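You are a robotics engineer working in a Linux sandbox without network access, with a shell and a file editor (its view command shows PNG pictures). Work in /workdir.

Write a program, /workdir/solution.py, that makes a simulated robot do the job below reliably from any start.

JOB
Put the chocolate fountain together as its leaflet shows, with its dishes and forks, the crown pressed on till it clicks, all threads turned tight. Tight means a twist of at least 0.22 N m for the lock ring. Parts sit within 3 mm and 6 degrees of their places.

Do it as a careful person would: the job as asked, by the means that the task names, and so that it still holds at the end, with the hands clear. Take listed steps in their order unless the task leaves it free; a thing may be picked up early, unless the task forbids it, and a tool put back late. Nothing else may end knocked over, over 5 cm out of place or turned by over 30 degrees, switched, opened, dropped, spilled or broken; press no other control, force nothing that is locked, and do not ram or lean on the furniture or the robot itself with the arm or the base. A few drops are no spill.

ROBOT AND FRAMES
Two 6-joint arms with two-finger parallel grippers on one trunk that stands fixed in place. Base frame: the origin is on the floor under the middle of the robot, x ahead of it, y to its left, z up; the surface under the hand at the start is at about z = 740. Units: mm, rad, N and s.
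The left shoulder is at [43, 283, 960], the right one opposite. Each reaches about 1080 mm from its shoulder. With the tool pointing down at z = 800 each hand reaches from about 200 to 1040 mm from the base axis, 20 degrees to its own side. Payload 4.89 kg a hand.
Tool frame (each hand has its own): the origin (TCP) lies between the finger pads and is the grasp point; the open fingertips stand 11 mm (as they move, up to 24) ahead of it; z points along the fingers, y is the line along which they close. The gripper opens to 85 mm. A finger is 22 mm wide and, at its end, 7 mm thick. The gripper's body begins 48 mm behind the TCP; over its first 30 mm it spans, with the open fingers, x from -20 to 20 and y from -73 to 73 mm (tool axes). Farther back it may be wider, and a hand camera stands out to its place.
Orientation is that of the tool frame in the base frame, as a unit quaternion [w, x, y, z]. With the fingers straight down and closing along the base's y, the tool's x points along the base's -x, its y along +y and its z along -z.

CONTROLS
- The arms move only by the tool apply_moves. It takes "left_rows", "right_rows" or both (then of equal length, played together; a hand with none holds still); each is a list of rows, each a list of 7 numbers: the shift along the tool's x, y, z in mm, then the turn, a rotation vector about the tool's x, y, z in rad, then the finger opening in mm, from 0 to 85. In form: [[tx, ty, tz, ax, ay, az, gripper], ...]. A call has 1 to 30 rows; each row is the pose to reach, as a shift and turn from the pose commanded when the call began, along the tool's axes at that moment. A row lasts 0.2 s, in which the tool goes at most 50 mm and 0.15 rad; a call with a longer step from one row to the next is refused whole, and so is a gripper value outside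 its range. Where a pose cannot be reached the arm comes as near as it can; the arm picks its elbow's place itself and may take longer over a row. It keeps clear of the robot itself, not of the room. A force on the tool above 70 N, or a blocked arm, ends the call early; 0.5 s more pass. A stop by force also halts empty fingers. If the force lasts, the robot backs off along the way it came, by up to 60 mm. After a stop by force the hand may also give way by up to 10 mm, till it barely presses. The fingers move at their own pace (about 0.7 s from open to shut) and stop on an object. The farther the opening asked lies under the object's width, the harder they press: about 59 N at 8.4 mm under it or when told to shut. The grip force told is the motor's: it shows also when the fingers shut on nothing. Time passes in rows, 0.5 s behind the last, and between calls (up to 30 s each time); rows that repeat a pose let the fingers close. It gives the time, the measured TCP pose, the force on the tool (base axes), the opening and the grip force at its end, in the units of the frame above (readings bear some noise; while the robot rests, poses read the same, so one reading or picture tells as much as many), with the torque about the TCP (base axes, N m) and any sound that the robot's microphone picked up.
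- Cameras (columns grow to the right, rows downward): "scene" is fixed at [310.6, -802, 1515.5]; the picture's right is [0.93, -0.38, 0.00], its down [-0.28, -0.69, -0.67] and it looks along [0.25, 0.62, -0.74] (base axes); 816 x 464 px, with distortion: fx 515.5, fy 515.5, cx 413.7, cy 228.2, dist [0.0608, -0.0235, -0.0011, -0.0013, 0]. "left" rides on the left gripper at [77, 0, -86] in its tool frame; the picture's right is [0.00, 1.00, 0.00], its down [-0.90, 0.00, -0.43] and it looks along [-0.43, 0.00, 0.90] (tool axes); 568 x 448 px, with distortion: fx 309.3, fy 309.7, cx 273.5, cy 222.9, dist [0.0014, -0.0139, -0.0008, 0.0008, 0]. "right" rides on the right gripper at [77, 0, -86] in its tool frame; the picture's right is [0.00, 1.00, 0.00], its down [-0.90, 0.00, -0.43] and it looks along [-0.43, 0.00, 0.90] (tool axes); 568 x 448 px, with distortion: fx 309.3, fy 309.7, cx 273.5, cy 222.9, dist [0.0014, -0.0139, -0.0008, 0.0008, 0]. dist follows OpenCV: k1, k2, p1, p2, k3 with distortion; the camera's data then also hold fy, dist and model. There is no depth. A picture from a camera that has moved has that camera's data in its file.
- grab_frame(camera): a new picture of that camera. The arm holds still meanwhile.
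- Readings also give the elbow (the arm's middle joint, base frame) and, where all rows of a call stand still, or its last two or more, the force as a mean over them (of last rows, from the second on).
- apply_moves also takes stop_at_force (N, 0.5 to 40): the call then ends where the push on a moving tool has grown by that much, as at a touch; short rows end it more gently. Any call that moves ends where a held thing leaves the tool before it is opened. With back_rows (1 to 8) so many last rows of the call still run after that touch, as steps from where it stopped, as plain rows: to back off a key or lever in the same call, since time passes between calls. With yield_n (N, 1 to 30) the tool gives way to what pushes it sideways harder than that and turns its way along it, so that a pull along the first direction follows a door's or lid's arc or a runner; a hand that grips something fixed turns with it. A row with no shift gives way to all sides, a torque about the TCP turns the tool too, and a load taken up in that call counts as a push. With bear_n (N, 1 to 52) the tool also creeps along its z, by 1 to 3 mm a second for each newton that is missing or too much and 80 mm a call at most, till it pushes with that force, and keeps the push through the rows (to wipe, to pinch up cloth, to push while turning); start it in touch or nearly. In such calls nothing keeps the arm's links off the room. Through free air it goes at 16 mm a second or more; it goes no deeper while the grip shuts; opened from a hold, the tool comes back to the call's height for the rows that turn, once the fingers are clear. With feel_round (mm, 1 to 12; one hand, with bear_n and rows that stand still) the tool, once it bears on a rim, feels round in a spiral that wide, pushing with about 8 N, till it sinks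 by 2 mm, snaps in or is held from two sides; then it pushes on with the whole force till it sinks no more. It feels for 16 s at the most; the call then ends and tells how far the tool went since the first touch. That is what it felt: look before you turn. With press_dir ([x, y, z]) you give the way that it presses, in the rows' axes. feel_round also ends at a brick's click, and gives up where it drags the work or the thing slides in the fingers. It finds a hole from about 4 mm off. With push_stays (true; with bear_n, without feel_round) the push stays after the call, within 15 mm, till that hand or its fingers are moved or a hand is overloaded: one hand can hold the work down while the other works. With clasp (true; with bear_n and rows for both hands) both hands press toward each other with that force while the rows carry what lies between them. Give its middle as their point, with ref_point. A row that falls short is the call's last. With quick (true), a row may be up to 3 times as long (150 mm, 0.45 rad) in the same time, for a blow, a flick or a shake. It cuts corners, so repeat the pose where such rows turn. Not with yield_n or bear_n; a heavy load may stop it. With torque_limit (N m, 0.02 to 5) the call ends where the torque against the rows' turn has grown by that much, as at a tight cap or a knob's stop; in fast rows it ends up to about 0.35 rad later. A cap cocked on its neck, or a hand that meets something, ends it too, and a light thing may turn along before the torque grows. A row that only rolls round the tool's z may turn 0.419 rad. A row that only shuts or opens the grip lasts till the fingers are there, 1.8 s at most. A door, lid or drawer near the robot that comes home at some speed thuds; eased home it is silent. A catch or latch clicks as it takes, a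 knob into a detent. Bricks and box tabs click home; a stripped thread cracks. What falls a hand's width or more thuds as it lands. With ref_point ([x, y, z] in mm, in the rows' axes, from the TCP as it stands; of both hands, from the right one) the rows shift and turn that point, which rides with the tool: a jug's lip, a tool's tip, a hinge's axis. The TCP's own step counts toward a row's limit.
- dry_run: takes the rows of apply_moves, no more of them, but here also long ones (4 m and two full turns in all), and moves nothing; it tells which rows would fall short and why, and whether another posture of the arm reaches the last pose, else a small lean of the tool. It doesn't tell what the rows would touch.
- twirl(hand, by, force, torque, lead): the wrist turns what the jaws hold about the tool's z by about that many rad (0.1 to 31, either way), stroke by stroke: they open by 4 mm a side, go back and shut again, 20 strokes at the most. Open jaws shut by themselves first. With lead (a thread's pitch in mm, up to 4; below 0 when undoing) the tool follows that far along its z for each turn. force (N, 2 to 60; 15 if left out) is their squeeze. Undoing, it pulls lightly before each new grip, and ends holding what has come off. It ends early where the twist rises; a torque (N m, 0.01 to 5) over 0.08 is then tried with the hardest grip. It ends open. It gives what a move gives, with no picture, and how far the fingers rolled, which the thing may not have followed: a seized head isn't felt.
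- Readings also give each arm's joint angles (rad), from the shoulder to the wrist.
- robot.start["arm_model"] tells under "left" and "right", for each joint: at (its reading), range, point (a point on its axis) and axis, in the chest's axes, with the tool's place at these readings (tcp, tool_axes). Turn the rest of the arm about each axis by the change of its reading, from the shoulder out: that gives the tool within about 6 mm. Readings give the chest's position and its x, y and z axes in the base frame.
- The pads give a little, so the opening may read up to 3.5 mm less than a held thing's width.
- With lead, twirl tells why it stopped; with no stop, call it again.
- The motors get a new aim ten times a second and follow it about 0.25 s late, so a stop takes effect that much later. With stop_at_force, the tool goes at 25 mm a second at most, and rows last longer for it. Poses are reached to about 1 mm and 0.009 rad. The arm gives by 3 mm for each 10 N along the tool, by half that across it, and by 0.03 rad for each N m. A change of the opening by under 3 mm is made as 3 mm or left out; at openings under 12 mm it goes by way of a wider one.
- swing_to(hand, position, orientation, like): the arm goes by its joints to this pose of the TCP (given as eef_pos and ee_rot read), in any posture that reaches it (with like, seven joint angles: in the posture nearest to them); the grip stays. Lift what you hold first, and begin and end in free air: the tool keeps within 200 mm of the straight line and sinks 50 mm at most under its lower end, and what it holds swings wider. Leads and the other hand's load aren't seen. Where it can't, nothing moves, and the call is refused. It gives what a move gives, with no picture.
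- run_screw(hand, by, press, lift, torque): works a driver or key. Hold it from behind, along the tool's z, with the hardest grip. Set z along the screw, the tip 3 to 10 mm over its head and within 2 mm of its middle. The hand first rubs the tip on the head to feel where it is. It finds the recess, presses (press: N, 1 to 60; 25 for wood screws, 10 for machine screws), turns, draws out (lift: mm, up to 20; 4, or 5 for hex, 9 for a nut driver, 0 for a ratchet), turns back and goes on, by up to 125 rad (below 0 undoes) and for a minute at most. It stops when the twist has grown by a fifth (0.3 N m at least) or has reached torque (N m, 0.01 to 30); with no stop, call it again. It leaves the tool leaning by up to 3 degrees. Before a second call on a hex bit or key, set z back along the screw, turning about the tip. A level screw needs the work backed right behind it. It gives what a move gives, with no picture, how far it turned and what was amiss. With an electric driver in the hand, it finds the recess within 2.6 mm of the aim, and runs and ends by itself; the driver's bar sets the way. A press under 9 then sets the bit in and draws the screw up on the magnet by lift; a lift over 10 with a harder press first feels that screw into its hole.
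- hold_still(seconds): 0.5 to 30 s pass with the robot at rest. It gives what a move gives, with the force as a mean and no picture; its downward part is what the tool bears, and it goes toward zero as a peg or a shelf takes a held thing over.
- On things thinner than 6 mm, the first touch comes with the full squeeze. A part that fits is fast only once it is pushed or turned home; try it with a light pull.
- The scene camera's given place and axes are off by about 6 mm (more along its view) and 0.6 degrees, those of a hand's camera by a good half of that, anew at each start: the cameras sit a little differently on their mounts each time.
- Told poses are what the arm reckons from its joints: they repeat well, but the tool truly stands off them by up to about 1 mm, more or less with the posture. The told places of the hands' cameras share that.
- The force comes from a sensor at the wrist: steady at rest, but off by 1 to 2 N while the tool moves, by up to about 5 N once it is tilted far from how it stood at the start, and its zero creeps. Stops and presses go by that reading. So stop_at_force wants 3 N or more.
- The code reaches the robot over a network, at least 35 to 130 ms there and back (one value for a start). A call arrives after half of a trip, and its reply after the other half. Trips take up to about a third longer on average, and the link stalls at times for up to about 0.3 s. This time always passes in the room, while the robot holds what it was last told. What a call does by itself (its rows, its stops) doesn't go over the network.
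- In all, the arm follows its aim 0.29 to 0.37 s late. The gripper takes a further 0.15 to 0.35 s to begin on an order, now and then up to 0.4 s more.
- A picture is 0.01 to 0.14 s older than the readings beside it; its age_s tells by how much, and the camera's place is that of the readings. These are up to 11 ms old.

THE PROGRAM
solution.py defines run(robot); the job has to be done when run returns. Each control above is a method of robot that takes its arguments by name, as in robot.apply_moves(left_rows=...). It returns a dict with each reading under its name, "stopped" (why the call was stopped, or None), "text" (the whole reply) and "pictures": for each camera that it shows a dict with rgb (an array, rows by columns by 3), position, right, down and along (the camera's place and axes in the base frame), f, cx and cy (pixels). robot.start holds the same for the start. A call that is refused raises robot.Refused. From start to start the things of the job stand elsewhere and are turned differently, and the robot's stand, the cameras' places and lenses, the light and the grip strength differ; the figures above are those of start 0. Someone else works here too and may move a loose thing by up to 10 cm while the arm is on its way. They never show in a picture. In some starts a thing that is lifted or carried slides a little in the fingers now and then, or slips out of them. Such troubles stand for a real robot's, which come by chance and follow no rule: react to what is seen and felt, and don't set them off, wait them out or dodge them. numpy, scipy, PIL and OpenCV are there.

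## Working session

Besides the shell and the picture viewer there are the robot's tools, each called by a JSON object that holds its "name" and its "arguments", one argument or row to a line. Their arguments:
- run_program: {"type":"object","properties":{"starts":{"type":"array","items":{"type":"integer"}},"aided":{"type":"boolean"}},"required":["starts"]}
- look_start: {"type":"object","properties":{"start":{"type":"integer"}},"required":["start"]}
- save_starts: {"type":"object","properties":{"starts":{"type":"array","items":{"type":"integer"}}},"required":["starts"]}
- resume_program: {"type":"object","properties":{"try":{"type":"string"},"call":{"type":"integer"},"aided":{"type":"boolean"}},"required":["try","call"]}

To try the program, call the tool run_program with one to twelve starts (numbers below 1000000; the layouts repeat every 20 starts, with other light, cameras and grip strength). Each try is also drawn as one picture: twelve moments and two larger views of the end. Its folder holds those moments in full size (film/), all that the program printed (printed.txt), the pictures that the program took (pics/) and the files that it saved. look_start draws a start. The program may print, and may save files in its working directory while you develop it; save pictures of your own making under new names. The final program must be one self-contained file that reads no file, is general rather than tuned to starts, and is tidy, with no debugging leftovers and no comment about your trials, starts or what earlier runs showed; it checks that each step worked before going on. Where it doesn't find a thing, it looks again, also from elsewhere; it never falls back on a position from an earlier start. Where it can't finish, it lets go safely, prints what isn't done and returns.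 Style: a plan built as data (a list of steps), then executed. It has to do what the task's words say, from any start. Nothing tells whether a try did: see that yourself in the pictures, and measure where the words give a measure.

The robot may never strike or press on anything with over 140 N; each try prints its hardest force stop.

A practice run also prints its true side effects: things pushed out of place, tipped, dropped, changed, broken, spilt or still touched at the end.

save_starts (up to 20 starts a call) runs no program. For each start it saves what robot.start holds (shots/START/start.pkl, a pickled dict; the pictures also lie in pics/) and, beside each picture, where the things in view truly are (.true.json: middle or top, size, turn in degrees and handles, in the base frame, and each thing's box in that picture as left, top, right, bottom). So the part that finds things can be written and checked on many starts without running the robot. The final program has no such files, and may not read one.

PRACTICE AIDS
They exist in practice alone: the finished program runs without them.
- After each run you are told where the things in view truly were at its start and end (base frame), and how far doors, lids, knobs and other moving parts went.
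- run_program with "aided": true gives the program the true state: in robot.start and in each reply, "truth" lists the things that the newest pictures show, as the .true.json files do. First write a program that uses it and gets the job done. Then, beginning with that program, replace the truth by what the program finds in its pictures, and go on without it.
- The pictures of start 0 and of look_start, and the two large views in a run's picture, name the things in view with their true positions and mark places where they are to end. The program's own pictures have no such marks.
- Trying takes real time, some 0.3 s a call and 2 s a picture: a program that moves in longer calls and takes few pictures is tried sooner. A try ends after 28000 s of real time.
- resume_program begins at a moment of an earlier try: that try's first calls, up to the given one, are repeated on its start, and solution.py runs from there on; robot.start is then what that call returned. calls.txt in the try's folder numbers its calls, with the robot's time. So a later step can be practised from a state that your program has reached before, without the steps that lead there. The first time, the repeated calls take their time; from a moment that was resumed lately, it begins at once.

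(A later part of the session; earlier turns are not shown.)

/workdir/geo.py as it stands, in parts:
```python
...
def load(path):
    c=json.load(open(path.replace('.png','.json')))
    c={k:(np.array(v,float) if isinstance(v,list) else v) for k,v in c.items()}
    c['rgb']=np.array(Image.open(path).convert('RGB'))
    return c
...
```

{"name": "run_program", "arguments": {
  "starts": [100,101,102,103,104,105,106,107,108,109],
  "aided": true
}}

```text
start 100: the program ran to its end; ended at 71 s after 53 calls; force stops 0; side effects: none; picture: runs/009_start100/film.png
truly, at the start (base frame, mm): fountain base middle [692.0, -38.0, 794.0], turned -91.0 degrees; dip dish middle [480.0, -485.0, 757.0], turned 146.0 degrees; dip dish middle [726.0, -498.0, 757.0], turned -70.0 degrees; steel basin middle [527.0, 193.0, 756.0], turned 168.0 degrees; plastic auger middle [839.0, -20.0, 797.0], turned -87.0 degrees; steel tower middle [925.0, 140.0, 806.0], turned -6.0 degrees; large tier middle [771.0, 222.0, 757.0], turned -125.0 degrees; medium tier middle [817.0, -230.0, 756.0], turned -99.0 degrees; small tier middle [794.0, -342.0, 755.0], turned -80.0 degrees; dipping fork middle [543.0, -260.0, 746.0], turned 162.0 degrees; dipping fork middle [618.0, -311.0, 746.0], turned -165.0 degrees; dipping fork middle [679.0, -242.0, 746.0], turned 180.0 degrees; dipping fork middle [721.0, -263.0, 746.0], turned -176.0 degrees; lock ring middle [414.0, -137.0, 747.0], turned -124.0 degrees; fountain crown middle [841.0, -463.0, 752.0], turned 30.0 degrees; candle cup middle [578.0, 333.0, 753.0], turned 0.0 degrees
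truly, at the end (base frame, mm): fountain base middle [692.0, -38.0, 794.0], turned -91.0 degrees; dip dish middle [480.0, -485.0, 757.0], turned 146.0 degrees; dip dish middle [726.0, -498.0, 757.0], turned -70.0 degrees; steel basin middle [527.0, 193.0, 756.0], turned 168.0 degrees; plastic auger middle [839.0, -20.0, 797.0], turned -87.0 degrees; steel tower middle [925.0, 140.0, 806.0], turned -6.0 degrees; large tier middle [771.0, 222.0, 757.0], turned -125.0 degrees; medium tier middle [817.0, -230.0, 756.0], turned -99.0 degrees; small tier middle [794.0, -342.0, 755.0], turned -80.0 degrees; dipping fork middle [543.0, -260.0, 746.0], turned 162.0 degrees; dipping fork middle [618.0, -311.0, 746.0], turned -165.0 degrees; dipping fork middle [679.0, -242.0, 746.0], turned 180.0 degrees; dipping fork middle [721.0, -263.0, 746.0], turned -176.0 degrees; lock ring middle [414.0, -137.0, 747.0], turned -124.0 degrees; fountain crown middle [841.0, -463.0, 752.0], turned 30.0 degrees

start 101: the program ran to its end; ended at 69 s after 53 calls; force stops 0; side effects: none; picture: runs/009_start101/film.png
truly, at the start (base frame, mm): fountain base middle [614.0, -16.0, 794.0], turned 170.0 degrees; dip dish middle [525.0, -447.0, 757.0], turned 37.0 degrees; dip dish middle [707.0, -503.0, 757.0], turned -37.0 degrees; steel basin middle [734.0, 208.0, 756.0], turned -84.0 degrees; plastic auger middle [902.0, 19.0, 797.0], turned -97.0 degrees; steel tower middle [809.0, -2.0, 806.0], turned 76.0 degrees; large tier middle [929.0, 214.0, 757.0], turned 120.0 degrees; medium tier middle [850.0, -212.0, 756.0], turned -99.0 degrees; small tier middle [1007.0, -446.0, 755.0], turned -85.0 degrees; dipping fork middle [588.0, -242.0, 746.0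], turned 151.0 degrees; dipping fork middle [687.0, -262.0, 746.0], turned -174.0 degrees; dipping fork middle [725.0, -234.0, 746.0], turned -174.0 degrees; dipping fork middle [764.0, -259.0, 746.0], turned -173.0 degrees; lock ring middle [798.0, -469.0, 747.0], turned -113.0 degrees; fountain crown middle [683.0, -379.0, 752.0], turned 76.0 degrees; candle cup middle [628.0, 333.0, 753.0], turned 0.0 degrees
truly, at the end (base frame, mm): fountain base middle [614.0, -16.0, 794.0], turned 170.0 degrees; dip dish middle [525.0, -447.0, 757.0], turned 37.0 degrees; dip dish middle [707.0, -503.0, 757.0], turned -37.0 degrees; steel basin middle [734.0, 208.0, 756.0], turned -84.0 degrees; plastic auger middle [902.0, 19.0, 797.0], turned -97.0 degrees; steel tower middle [809.0, -2.0, 806.0], turned 76.0 degrees; large tier middle [929.0, 214.0, 757.0], turned 120.0 degrees; medium tier middle [850.0, -212.0, 756.0], turned -99.0 degrees; small tier middle [1007.0, -446.0, 755.0], turned -85.0 degrees; dipping fork middle [588.0, -242.0, 746.0], turned 151.0 degrees; dipping fork middle [687.0, -262.0, 746.0], turned -174.0 degrees; dipping fork middle [725.0, -234.0, 746.0], turned -174.0 degrees; dipping fork middle [764.0, -259.0, 746.0], turned -173.0 degrees; lock ring middle [798.0, -469.0, 747.0], turned -113.0 degrees; fountain crown middle [683.0, -379.0, 752.0], turned 76.0 degrees

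start 102: the program ran to its end; ended at 72 s after 53 calls; force stops 0; side effects: none; picture: runs/009_start102/film.png
truly, at the start (base frame, mm): fountain base middle [662.0, -92.0, 794.0], turned -179.0 degrees; dip dish middle [418.0, -312.0, 757.0], turned 161.0 degrees; dip dish middle [617.0, -576.0, 757.0], turned 40.0 degrees; steel basin middle [654.0, 155.0, 756.0], turned -81.0 degrees; plastic auger middle [809.0, 143.0, 797.0], turned -118.0 degrees; steel tower middle [784.0, 64.0, 806.0], turned -78.0 degrees; large tier middle [954.0, 102.0, 757.0], turned -87.0 degrees; medium tier middle [802.0, -291.0, 756.0], turned -78.0 degrees; small tier middle [886.0, -513.0, 755.0], turned 174.0 degrees; dipping fork middle [494.0, -280.0, 746.0], turned 170.0 degrees; dipping fork middle [571.0, -343.0, 746.0], turned -178.0 degrees; dipping fork middle [629.0, -284.0, 746.0], turned -171.0 degrees; dipping fork middle [683.0, -306.0, 746.0], turned 179.0 degrees; lock ring middle [710.0, -444.0, 747.0], turned 117.0 degrees; fountain crown middle [736.0, -570.0, 752.0], turned 22.0 degrees; candle cup middle [578.0, 283.0, 753.0], turned 0.0 degrees
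truly, at the end (base frame, mm): fountain base middle [662.0, -92.0, 794.0], turned -179.0 degrees; dip dish middle [418.0, -312.0, 757.0], turned 161.0 degrees; dip dish middle [617.0, -576.0, 757.0], turned 40.0 degrees; steel basin middle [654.0, 155.0, 756.0], turned -81.0 degrees; plastic auger middle [809.0, 143.0, 797.0], turned -118.0 degrees; steel tower middle [784.0, 64.0, 806.0], turned -78.0 degrees; large tier middle [954.0, 102.0, 757.0], turned -87.0 degrees; medium tier middle [802.0, -291.0, 756.0], turned -78.0 degrees; small tier middle [886.0, -513.0, 755.0], turned 174.0 degrees; dipping fork middle [494.0, -280.0, 746.0], turned 170.0 degrees; dipping fork middle [571.0, -343.0, 746.0], turned -178.0 degrees; dipping fork middle [629.0, -284.0, 746.0], turned -171.0 degrees; dipping fork middle [683.0, -306.0, 746.0], turned 179.0 degrees; lock ring middle [710.0, -444.0, 747.0], turned 117.0 degrees; fountain crown middle [736.0, -570.0, 752.0], turned 22.0 degrees; candle cup middle [578.0, 475.0, 753.0], turned 0.0 degrees

start 103: the program ran to its end; ended at 70 s after 53 calls; force stops 0; side effects: none; picture: runs/009_start103/film.png
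truly, at the start (base frame, mm): fountain base middle [662.0, -27.0, 794.0], turned 2.0 degrees; dip dish middle [583.0, -481.0, 757.0], turned 47.0 degrees; dip dish middle [758.0, -403.0, 757.0], turned -176.0 degrees; steel basin middle [586.0, 196.0, 756.0], turned -66.0 degrees; plastic auger middle [891.0, 101.0, 797.0], turned -85.0 degrees; steel tower middle [857.0, -36.0, 806.0], turned -149.0 degrees; large tier middle [884.0, 229.0, 757.0], turned 171.0 degrees; medium tier middle [869.0, -181.0, 756.0], turned -90.0 degrees; small tier middle [855.0, -342.0, 755.0], turned -173.0 degrees; dipping fork middle [619.0, -285.0, 746.0], turned -180.0 degrees; dipping fork middle [684.0, -278.0, 746.0], turned -173.0 degrees; dipping fork middle [728.0, -252.0, 746.0], turned -178.0 degrees; dipping fork middle [777.0, -251.0, 746.0], turned 173.0 degrees; lock ring middle [501.0, -232.0, 747.0], turned 170.0 degrees; fountain crown middle [896.0, -452.0, 752.0], turned -154.0 degrees; candle cup middle [628.0, 333.0, 753.0], turned 0.0 degrees
truly, at the end (base frame, mm): fountain base middle [662.0, -27.0, 794.0], turned 2.0 degrees; dip dish middle [583.0, -481.0, 757.0], turned 47.0 degrees; dip dish middle [758.0, -403.0, 757.0], turned -176.0 degrees; steel basin middle [586.0, 196.0, 756.0], turned -66.0 degrees; plastic auger middle [891.0, 101.0, 797.0], turned -85.0 degrees; steel tower middle [857.0, -36.0, 806.0], turned -149.0 degrees; medium tier middle [869.0, -181.0, 756.0], turned -90.0 degrees; small tier middle [855.0, -342.0, 755.0], turned -173.0 degrees; dipping fork middle [619.0, -285.0, 746.0], turned -180.0 degrees; dipping fork middle [684.0, -278.0, 746.0], turned -173.0 degrees; dipping fork middle [728.0, -252.0, 746.0], turned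 -178.0 degrees; dipping fork middle [777.0, -251.0, 746.0], turned 173.0 degrees; lock ring middle [501.0, -232.0, 747.0], turned 170.0 degrees; fountain crown middle [896.0, -452.0, 752.0], turned -154.0 degrees; candle cup middle [628.0, 525.0, 753.0], turned 0.0 degrees

start 104: the program ran to its end; ended at 71 s after 53 calls; force stops 0; side effects: none; picture: runs/009_start104/film.png
truly, at the start (base frame, mm): fountain base middle [594.0, 63.0, 794.0], turned -177.0 degrees; dip dish middle [473.0, -414.0, 757.0], turned 176.0 degrees; dip dish middle [759.0, -300.0, 757.0], turned -96.0 degrees; steel basin middle [534.0, 308.0, 756.0], turned -5.0 degrees; plastic auger middle [802.0, 170.0, 797.0], turned -85.0 degrees; steel tower middle [880.0, 262.0, 806.0], turned -176.0 degrees; large tier middle [767.0, 319.0, 757.0], turned -107.0 degrees; medium tier middle [759.0, -188.0, 756.0], turned -76.0 degrees; small tier middle [608.0, -320.0, 755.0], turned -165.0 degrees; dipping fork middle [523.0, -127.0, 746.0], turned 173.0 degrees; dipping fork middle [574.0, -177.0, 746.0], turned 172.0 degrees; dipping fork middle [629.0, -177.0, 746.0], turned 175.0 degrees; dipping fork middle [673.0, -184.0, 746.0], turned -178.0 degrees; lock ring middle [805.0, -376.0, 747.0], turned -1.0 degrees; fountain crown middle [951.0, -291.0, 752.0], turned -168.0 degrees; short red candle middle [596.0, 466.0, 771.0], turned -90.0 degrees
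truly, at the end (base frame, mm): fountain base middle [594.0, 63.0, 794.0], turned -177.0 degrees; dip dish middle [473.0, -414.0, 757.0], turned 176.0 degrees; dip dish middle [759.0, -300.0, 757.0], turned -96.0 degrees; steel basin middle [534.0, 308.0, 756.0], turned -5.0 degrees; plastic auger middle [802.0, 170.0, 797.0], turned -85.0 degrees; steel tower middle [880.0, 262.0, 806.0], turned -176.0 degrees; large tier middle [767.0, 319.0, 757.0], turned -107.0 degrees; medium tier middle [759.0, -188.0, 756.0], turned -76.0 degrees; small tier middle [608.0, -320.0, 755.0], turned -165.0 degrees; dipping fork middle [523.0, -127.0, 746.0], turned 173.0 degrees; dipping fork middle [574.0, -177.0, 746.0], turned 172.0 degrees; dipping fork middle [629.0, -177.0, 746.0], turned 175.0 degrees; dipping fork middle [673.0, -184.0, 746.0], turned -178.0 degrees; lock ring middle [805.0, -376.0, 747.0], turned -1.0 degrees; fountain crown middle [951.0, -291.0, 752.0], turned -168.0 degrees; candle cup middle [528.0, 497.0, 753.0], turned 0.0 degrees

start 105: the program ran to its end; ended at 71 s after 53 calls; force stops 0; side effects: none; picture: runs/009_start105/film.png
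truly, at the start (base frame, mm): fountain base middle [538.0, 107.0, 794.0], turned -3.0 degrees; dip dish middle [378.0, -95.0, 757.0], turned -126.0 degrees; dip dish middle [740.0, -406.0, 757.0], turned 141.0 degrees; steel basin middle [732.0, 342.0, 756.0], turned -172.0 degrees; plastic auger middle [816.0, 166.0, 797.0], turned -69.0 degrees; steel tower middle [728.0, 92.0, 806.0], turned 65.0 degrees; large tier middle [959.0, 310.0, 757.0], turned -114.0 degrees; medium tier middle [812.0, -24.0, 756.0], turned -104.0 degrees; small tier middle [817.0, -152.0, 755.0], turned -129.0 degrees; dipping fork middle [485.0, -151.0, 746.0], turned 143.0 degrees; dipping fork middle [612.0, -185.0, 746.0], turned -162.0 degrees; dipping fork middle [681.0, -129.0, 746.0], turned -173.0 degrees; dipping fork middle [733.0, -173.0, 746.0], turned -176.0 degrees; lock ring middle [1008.0, -327.0, 747.0], turned -178.0 degrees; fountain crown middle [527.0, -364.0, 752.0], turned -138.0 degrees; short red candle middle [646.0, 466.0, 771.0], turned -90.0 degrees
truly, at the end (base frame, mm): fountain base middle [538.0, 107.0, 794.0], turned -3.0 degrees; dip dish middle [378.0, -95.0, 757.0], turned -126.0 degrees; dip dish middle [740.0, -406.0, 757.0], turned 141.0 degrees; steel basin middle [732.0, 342.0, 756.0], turned -172.0 degrees; plastic auger middle [816.0, 166.0, 797.0], turned -69.0 degrees; steel tower middle [728.0, 92.0, 806.0], turned 65.0 degrees; large tier middle [959.0, 310.0, 757.0], turned -114.0 degrees; medium tier middle [812.0, -24.0, 756.0], turned -104.0 degrees; small tier middle [817.0, -152.0, 755.0], turned -129.0 degrees; dipping fork middle [485.0, -151.0, 746.0], turned 143.0 degrees; dipping fork middle [612.0, -185.0, 746.0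], turned -162.0 degrees; dipping fork middle [681.0, -129.0, 746.0], turned -173.0 degrees; dipping fork middle [733.0, -173.0, 746.0], turned -176.0 degrees; lock ring middle [1008.0, -327.0, 747.0], turned -178.0 degrees; fountain crown middle [527.0, -364.0, 752.0], turned -138.0 degrees; candle cup middle [578.0, 497.0, 753.0], turned 0.0 degrees

start 106: the program ran to its end; ended at 74 s after 53 calls; force stops 0; side effects: none; picture: runs/009_start106/film.png
truly, at the start (base frame, mm): fountain base middle [645.0, -91.0, 794.0], turned -91.0 degrees; dip dish middle [381.0, -376.0, 757.0], turned 56.0 degrees; dip dish middle [376.0, -199.0, 757.0], turned 176.0 degrees; steel basin middle [419.0, 62.0, 756.0], turned 63.0 degrees; plastic auger middle [813.0, 93.0, 797.0], turned -103.0 degrees; steel tower middle [742.0, 98.0, 806.0], turned 88.0 degrees; large tier middle [861.0, 209.0, 757.0], turned -101.0 degrees; medium tier middle [759.0, -378.0, 756.0], turned 27.0 degrees; small tier middle [877.0, -534.0, 755.0], turned -82.0 degrees; dipping fork middle [464.0, -225.0, 746.0], turned -158.0 degrees; dipping fork middle [530.0, -345.0, 746.0], turned 172.0 degrees; dipping fork middle [603.0, -339.0, 746.0], turned -150.0 degrees; dipping fork middle [669.0, -300.0, 746.0], turned -175.0 degrees; lock ring middle [529.0, -569.0, 747.0], turned 94.0 degrees; fountain crown middle [662.0, -502.0, 752.0], turned 67.0 degrees; short red candle middle [596.0, 316.0, 771.0], turned -90.0 degrees
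truly, at the end (base frame, mm): fountain base middle [645.0, -91.0, 794.0], turned -91.0 degrees; dip dish middle [381.0, -376.0, 757.0], turned 56.0 degrees; dip dish middle [376.0, -199.0, 757.0], turned 176.0 degrees; steel basin middle [419.0, 62.0, 756.0], turned 63.0 degrees; medium tier middle [759.0, -378.0, 756.0], turned 27.0 degrees; small tier middle [877.0, -534.0, 755.0], turned -82.0 degrees; dipping fork middle [464.0, -225.0, 746.0], turned -158.0 degrees; dipping fork middle [530.0, -345.0, 746.0], turned 172.0 degrees; dipping fork middle [603.0, -339.0, 746.0], turned -150.0 degrees; dipping fork middle [669.0, -300.0, 746.0], turned -175.0 degrees; lock ring middle [529.0, -569.0, 747.0], turned 94.0 degrees; fountain crown middle [662.0, -502.0, 752.0], turned 67.0 degrees; candle cup middle [528.0, 475.0, 753.0], turned 0.0 degrees; short red candle middle [596.0, 454.0, 771.0], turned -90.0 degrees; candle cup middle [528.0, 411.0, 753.0], turned 0.0 degrees; short red candle middle [596.0, 408.0, 771.0], turned -90.0 degrees

start 107: the program ran to its end; ended at 73 s after 53 calls; force stops 0; side effects: none; picture: runs/009_start107/film.png
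truly, at the start (base frame, mm): fountain base middle [723.0, -35.0, 794.0], turned -93.0 degrees; dip dish middle [692.0, -452.0, 757.0], turned -11.0 degrees; dip dish middle [543.0, -184.0, 757.0], turned 56.0 degrees; steel basin middle [638.0, 198.0, 756.0], turned 14.0 degrees; plastic auger middle [897.0, 105.0, 797.0], turned -64.0 degrees; steel tower middle [1078.0, 97.0, 806.0], turned -23.0 degrees; large tier middle [841.0, 217.0, 757.0], turned -71.0 degrees; medium tier middle [910.0, -456.0, 756.0], turned -69.0 degrees; small tier middle [874.0, -327.0, 755.0], turned -166.0 degrees; dipping fork middle [628.0, -255.0, 746.0], turned 180.0 degrees; dipping fork middle [673.0, -292.0, 746.0], turned -173.0 degrees; dipping fork middle [735.0, -281.0, 746.0], turned -176.0 degrees; dipping fork middle [791.0, -249.0, 746.0], turned 179.0 degrees; lock ring middle [795.0, -515.0, 747.0], turned 103.0 degrees; fountain crown middle [565.0, -439.0, 752.0], turned -58.0 degrees; short red candle middle [696.0, 366.0, 771.0], turned -90.0 degrees
truly, at the end (base frame, mm): fountain base middle [723.0, -35.0, 794.0], turned -93.0 degrees; dip dish middle [692.0, -452.0, 757.0], turned -11.0 degrees; dip dish middle [543.0, -184.0, 757.0], turned 56.0 degrees; steel basin middle [638.0, 198.0, 756.0], turned 14.0 degrees; plastic auger middle [897.0, 105.0, 797.0], turned -64.0 degrees; steel tower middle [1078.0, 97.0, 806.0], turned -23.0 degrees; large tier middle [841.0, 217.0, 757.0], turned -71.0 degrees; medium tier middle [910.0, -456.0, 756.0], turned -69.0 degrees; small tier middle [874.0, -327.0, 755.0], turned -166.0 degrees; dipping fork middle [628.0, -255.0, 746.0], turned 180.0 degrees; dipping fork middle [673.0, -292.0, 746.0], turned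 -173.0 degrees; dipping fork middle [735.0, -281.0, 746.0], turned -176.0 degrees; dipping fork middle [791.0, -249.0, 746.0], turned 179.0 degrees; lock ring middle [795.0, -515.0, 747.0], turned 103.0 degrees; fountain crown middle [565.0, -439.0, 752.0], turned -58.0 degrees

start 108: the program ran to its end; ended at 72 s after 53 calls; force stops 0; side effects: none; picture: runs/009_start108/film.png
truly, at the start (base frame, mm): fountain base middle [733.0, -80.0, 794.0], turned -90.0 degrees; dip dish middle [686.0, -442.0, 757.0], turned 59.0 degrees; dip dish middle [630.0, -564.0, 757.0], turned -98.0 degrees; steel basin middle [661.0, 156.0, 756.0], turned -73.0 degrees; plastic auger middle [823.0, 75.0, 797.0], turned -54.0 degrees; steel tower middle [890.0, -72.0, 806.0], turned 176.0 degrees; large tier middle [957.0, 169.0, 757.0], turned 10.0 degrees; medium tier middle [874.0, -279.0, 756.0], turned -86.0 degrees; small tier middle [807.0, -438.0, 755.0], turned -99.0 degrees; dipping fork middle [595.0, -309.0, 746.0], turned -172.0 degrees; dipping fork middle [650.0, -286.0, 746.0], turned -178.0 degrees; dipping fork middle [697.0, -282.0, 746.0], turned -170.0 degrees; dipping fork middle [765.0, -298.0, 746.0], turned 156.0 degrees; lock ring middle [527.0, -285.0, 747.0], turned -9.0 degrees; fountain crown middle [903.0, -539.0, 752.0], turned 157.0 degrees; short red candle middle [696.0, 316.0, 771.0], turned -90.0 degrees
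truly, at the end (base frame, mm): fountain base middle [733.0, -80.0, 794.0], turned -90.0 degrees; dip dish middle [686.0, -442.0, 757.0], turned 59.0 degrees; dip dish middle [630.0, -564.0, 757.0], turned -98.0 degrees; steel basin middle [661.0, 156.0, 756.0], turned -73.0 degrees; plastic auger middle [823.0, 75.0, 797.0], turned -54.0 degrees; steel tower middle [890.0, -72.0, 806.0], turned 176.0 degrees; large tier middle [957.0, 169.0, 757.0], turned 10.0 degrees; medium tier middle [874.0, -279.0, 756.0], turned -86.0 degrees; small tier middle [807.0, -438.0, 755.0], turned -99.0 degrees; dipping fork middle [595.0, -309.0, 746.0], turned -172.0 degrees; dipping fork middle [650.0, -286.0, 746.0], turned -178.0 degrees; dipping fork middle [697.0, -282.0, 746.0], turned -170.0 degrees; dipping fork middle [765.0, -298.0, 746.0], turned 156.0 degrees; lock ring middle [527.0, -285.0, 747.0], turned -9.0 degrees; fountain crown middle [903.0, -539.0, 752.0], turned 157.0 degrees

start 109: the program ran to its end; ended at 76 s after 53 calls; force stops 0; side effects: none; picture: runs/009_start109/film.png
truly, at the start (base frame, mm): fountain base middle [546.0, -140.0, 794.0], turned -86.0 degrees; dip dish middle [510.0, -556.0, 757.0], turned 120.0 degrees; dip dish middle [767.0, -589.0, 757.0], turned -46.0 degrees; steel basin middle [413.0, 99.0, 756.0], turned 170.0 degrees; plastic auger middle [731.0, -128.0, 797.0], turned -117.0 degrees; steel tower middle [669.0, 72.0, 806.0], turned 19.0 degrees; large tier middle [784.0, 131.0, 757.0], turned -106.0 degrees; medium tier middle [707.0, -339.0, 756.0], turned -92.0 degrees; small tier middle [724.0, -448.0, 755.0], turned -80.0 degrees; dipping fork middle [388.0, -353.0, 746.0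], turned 158.0 degrees; dipping fork middle [494.0, -372.0, 746.0], turned -161.0 degrees; dipping fork middle [578.0, -354.0, 746.0], turned 172.0 degrees; dipping fork middle [634.0, -359.0, 746.0], turned -178.0 degrees; lock ring middle [615.0, -488.0, 747.0], turned 34.0 degrees; fountain crown middle [638.0, -609.0, 752.0], turned 58.0 degrees; fountain leaflet middle [890.0, -271.0, 873.0], turned -89.0 degrees
truly, at the end (base frame, mm): fountain base middle [546.0, -140.0, 794.0], turned -86.0 degrees; dip dish middle [510.0, -556.0, 757.0], turned 120.0 degrees; dip dish middle [767.0, -589.0, 757.0], turned -46.0 degrees; steel basin middle [413.0, 99.0, 756.0], turned 170.0 degrees; plastic auger middle [731.0, -128.0, 797.0], turned -117.0 degrees; steel tower middle [669.0, 72.0, 806.0], turned 19.0 degrees; large tier middle [784.0, 131.0, 757.0], turned -106.0 degrees; medium tier middle [707.0, -339.0, 756.0], turned -92.0 degrees; small tier middle [724.0, -448.0, 755.0], turned -80.0 degrees; dipping fork middle [388.0, -353.0, 746.0], turned 158.0 degrees; dipping fork middle [494.0, -372.0, 746.0], turned -161.0 degrees; dipping fork middle [578.0, -354.0, 746.0], turned 172.0 degrees; dipping fork middle [634.0, -359.0, 746.0], turned -178.0 degrees; lock ring middle [615.0, -488.0, 747.0], turned 34.0 degrees; fountain crown middle [638.0, -609.0, 752.0], turned 58.0 degrees; candle cup middle [478.0, 425.0, 753.0], turned 0.0 degrees
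```

```bash
cd /workdir; ls runs; ls runs/009_start100; tail -15 solution.py; python3 -c "
import glob,json,numpy as np
np.set_printoptions(precision=4,suppress=True,linewidth=200)
for s in range(100,110):
    F=sorted(glob.glob(f'runs/009_start{s}/pics/*_right.json'))[1:]
    c=json.load(open(F[0])); print(s,c['f'],c['cx'],c['dist'],np.array(c['position'])-[450,-430,1080],c['along'],c['age_s'])
"
```

```text
002_start2
003_start2
004_start3
005_start0
006_start0
007_start0
008_start0
009_start100
009_start101
009_start102
009_start103
009_start104
009_start105
009_start106
009_start107
009_start108
009_start109
calls.txt
film
film.png
pics
printed.txt
seen.json
solution.py
def run(robot):
    L=Hand(robot,'left'); H=Hand(robot,'right')
    park={L:np.array([420,520,1100.]),H:np.array([420,-520,1100.])}
    L.move(park[L]); seen=[]
    def snap(h,tag):
        h.still(1); h.shot(); seen.append((tag,h.w,h.truth))
    for h,ys in ((H,(-430,-130)),(L,(290,20))):
        for x,y,pitch in ((450,ys[0],0),(700,ys[0],0.15),(700,ys[1],0.15),(450,ys[1],0)):
            h.move([x,y,1080],ori(0,pitch)); snap(h,'survey')
        B=np.array([t['centre'] for s in seen for t in s[2] if t['name']=='fountain base'][0])
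        for dx,z,yaw,pitch in ((-150,950,0,0.5),(0,950,0,0),(0,950,1.9,0),(0,950,-1.9,0)):
            if yaw<0: h.move(h.p,ori(0))
            h.move(B*[1,1,0]+[dx,0,z],ori(yaw,pitch)); snap(h,'cal')
        h.move(park[h],ori(0))
    json.dump(seen,open('seen.json','w'))
100 309.3 273.5 [0.0014, -0.0139, -0.0008, 0.0008, 0] [-76.6   0.3  85.8] [0.4288, -0.0, -0.9034] 0.05
101 309.3 273.5 [0.0014, -0.0139, -0.0008, 0.0008, 0] [-77.1   0.8  85.7] [0.4295, 0.0013, -0.903] 0.035
102 309.3 273.5 [0.0014, -0.0139, -0.0008, 0.0008, 0] [-76.6  -0.2  85.5] [0.4305, -0.001, -0.9027] 0.03
103 309.3 273.5 [0.0014, -0.0139, -0.0008, 0.0008, 0] [-76.4  -0.1  85.7] [0.4312, 0.0, -0.9023] 0.041
104 309.3 273.5 [0.0014, -0.0139, -0.0008, 0.0008, 0] [-77.2  -0.1  85.5] [0.4276, -0.0005, -0.9039] 0.031
105 309.3 273.5 [0.0014, -0.0139, -0.0008, 0.0008, 0] [-76.6   0.4  85.2] [0.4316, 0.0005, -0.9021] 0.039
106 309.3 273.5 [0.0014, -0.0139, -0.0008, 0.0008, 0] [-78.    1.   84.8] [0.4307, -0.0024, -0.9025] 0.026
107 309.3 273.5 [0.0014, -0.0139, -0.0008, 0.0008, 0] [-77.    0.5  85.3] [0.431, 0.0014, -0.9024] 0.021
108 309.3 273.5 [0.0014, -0.0139, -0.0008, 0.0008, 0] [-76.7   0.7  85.6] [0.4295, -0.0008, -0.9031] 0.026
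109 309.3 273.5 [0.0014, -0.0139, -0.0008, 0.0008, 0] [-76.6  -0.5  85.2] [0.4294, -0.0014, -0.9031] 0.034
```

```bash
cd /workdir; ls; cat lib1.py; cat geo.py
```

```text
dimfit.py
geo.py
lib0.py
lib1.py
mont.py
pics
runs
shots
solution.py
start0
tmp
import numpy as np, cv2
from scipy.spatial.transform import Rotation as Rot
np.set_printoptions(precision=2,suppress=True,linewidth=200)
DOWN=np.diag([-1.,1,-1]); UP=np.array([0,0,1.]); Z=740.
CAM=np.array([77.,0,-86])
def rot(v): return Rot.from_rotvec(v).as_matrix()
def rz(a): return rot([0,0,a])
def ori(yaw,pitch=0,roll=0): return rz(yaw)@rot([roll,-pitch,0])@DOWN
def tip(w): return np.interp(w,[0,13,30,45,56,70,85],[24,24.3,23.7,21.6,19.8,16.4,11])
class Hand:
    def __init__(s,robot,side):
        s.r=robot; s.h=side; s.grip=85.; s.read(robot.start); s.p,s.R=s.mp.copy(),s.mR.copy(); s.n=3
    def read(s,r):
        s.last=r; q=r[s.h+'_ee_rot']; s.mp=np.array(r[s.h+'_eef_pos'],float); s.mR=Rot.from_quat([q[1],q[2],q[3],q[0]]).as_matrix()
        s.f=np.array(r[s.h+'_force']); s.w=r[s.h+'_width']
    def sync(s):
        s.n+=1
        if np.linalg.norm(s.mp-s.p)>3: s.n=1
        s.p=s.p+(s.mp-s.p)/s.n; s.R=rot(Rot.from_matrix(s.mR@s.R.T).as_rotvec()/s.n)@s.R
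    def play(s,poses,**kw):
        rows=[[*map(float,s.R.T@(p-s.p)),*map(float,Rot.from_matrix(s.R.T@R).as_rotvec()),float(s.grip)] for p,R in poses]
        r=s.r.apply_moves(**{s.h+'_rows':rows},**kw); s.read(r)
        if r['stopped'] or 'bear_n' in kw or 'yield_n' in kw: s.p=s.mp.copy(); s.n=1
        else: s.p,s.R=np.array(poses[-1][0],float),poses[-1][1]; s.sync()
        return r
    def move(s,p,R=None,step=45,turn=0.14,**kw):
        p=np.array(p,float); R=s.R if R is None else R
        a=Rot.from_matrix(s.R.T@R).as_rotvec()
        n=max(1,int(np.ceil(max(np.linalg.norm(p-s.p)/step,np.linalg.norm(a)/turn))))
        poses=[(s.p+(p-s.p)*k/n,s.R@rot(a*k/n)) for k in range(1,n+1)]
        for i in range(0,n,30):
            r=s.play(poses[i:i+30],**kw)
            if r['stopped']: break
        return r
    def jaws(s,g):
        s.grip=g; return s.play([(s.p,s.R)]*2)
    def still(s,n=3,**kw): return s.play([(s.p,s.R)]*n,**kw)
    def shot(s):
        r=s.r.grab_frame(camera=s.h); s.truth=r.get('truth'); return r['pictures'][s.h]
    def log(s,tag):
        r=s.last
        extra=[l for l in r['text'].split('\n') if not l.startswith(('left','right','chest','clock'))]
        print('%-12s t=%.0f'%(tag,r['clock']),s.mp,'F',s.f,'T',r[s.h+'_wrist_torque'],'w',s.w,r[s.h+'_finger_force'],[e[:300].replace("the commanded pose now lies on the row's line, as far along as the tool got",'') for e in extra] or '')
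    def look(s,target,dist,elev,az=0.):
        R=ori(az,elev-0.444); al=R@np.array([-0.43,0,0.903])
        s.move(np.array(target,float)-al*dist-R@CAM,R); return s.shot()
def truth(h,name,near=None):
    h.shot(); L=[t for t in h.truth if t['name']==name]
    if near is not None: L.sort(key=lambda t:np.linalg.norm(np.array(t['centre'][:2])-near[:2]))
    t=L[0]; print('   truth',name,t['centre'],t['yaw'],t['tilt'],t['foot_top_z']); return t
def approach(h,p,R,safe):
    h.move([*h.p[:2],max(safe,h.p[2])]); h.move([p[0],p[1],max(safe,p[2])],R); h.move(p)
def insert(h,p,R,safe,drop,force=8,feel=4):
    approach(h,p+UP*drop,R,safe); h.log('above'); h.shot()
    r=h.move(p-UP*5,step=3,stop_at_force=force); h.log('down'); print('   left to go',h.mp[2]-p[2])
    if h.mp[2]-p[2]>3.5:
        h.still(3,bear_n=12,feel_round=feel,press_dir=[float(x) for x in h.R.T@-UP]); h.log('feel')
        r=h.move([*h.p[:2],p[2]-5],step=3,stop_at_force=force); h.log('down2'); print('   left to go',h.mp[2]-p[2])
import numpy as np, cv2, json, pickle
from PIL import Image
def load(path):
    c=json.load(open(path.replace('.png','.json')))
    c={k:(np.array(v,float) if isinstance(v,list) else v) for k,v in c.items()}
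    c['rgb']=np.array(Image.open(path).convert('RGB'))
    return c
def K(c): return np.array([[c['f'],0,c['cx']],[0,c.get('fy',c['f']),c['cy']],[0,0,1.]])
def Rc(c): return np.array([c['right'],c['down'],c['along']])
def ray(c,uv):
    uv=np.array(uv,float).reshape(-1,1,2)
    n=cv2.undistortPoints(uv,K(c),np.array(c['dist'],float)).reshape(-1,2)
    return np.c_[n,np.ones(len(n))]@Rc(c)
def onz(c,uv,z):
    d=ray(c,uv); t=(z-c['position'][2])/d[:,2]
    return c['position']+d*t[:,None]
def proj(c,P):
    P=np.array(P,float).reshape(-1,3)
    q=(P-c['position'])@Rc(c).T
    x=q[:,0]/q[:,2]; y=q[:,1]/q[:,2]; r2=x*x+y*y
    k1,k2,p1,p2,k3=c['dist']
    s=1+k1*r2+k2*r2*r2+k3*r2**3
    xd=x*s+2*p1*x*y+p2*(r2+2*x*x); yd=y*s+p1*(r2+2*y*y)+2*p2*x*y
    return np.c_[c['f']*xd+c['cx'],c.get('fy',c['f'])*yd+c['cy']]
def tri(obs):
    A=np.zeros((3,3));b=np.zeros(3)
    for c,uv in obs:
        d=ray(c,uv)[0]; d/=np.linalg.norm(d); M=np.eye(3)-np.outer(d,d); A+=M; b+=M@c['position']
    return np.linalg.solve(A,b)
```

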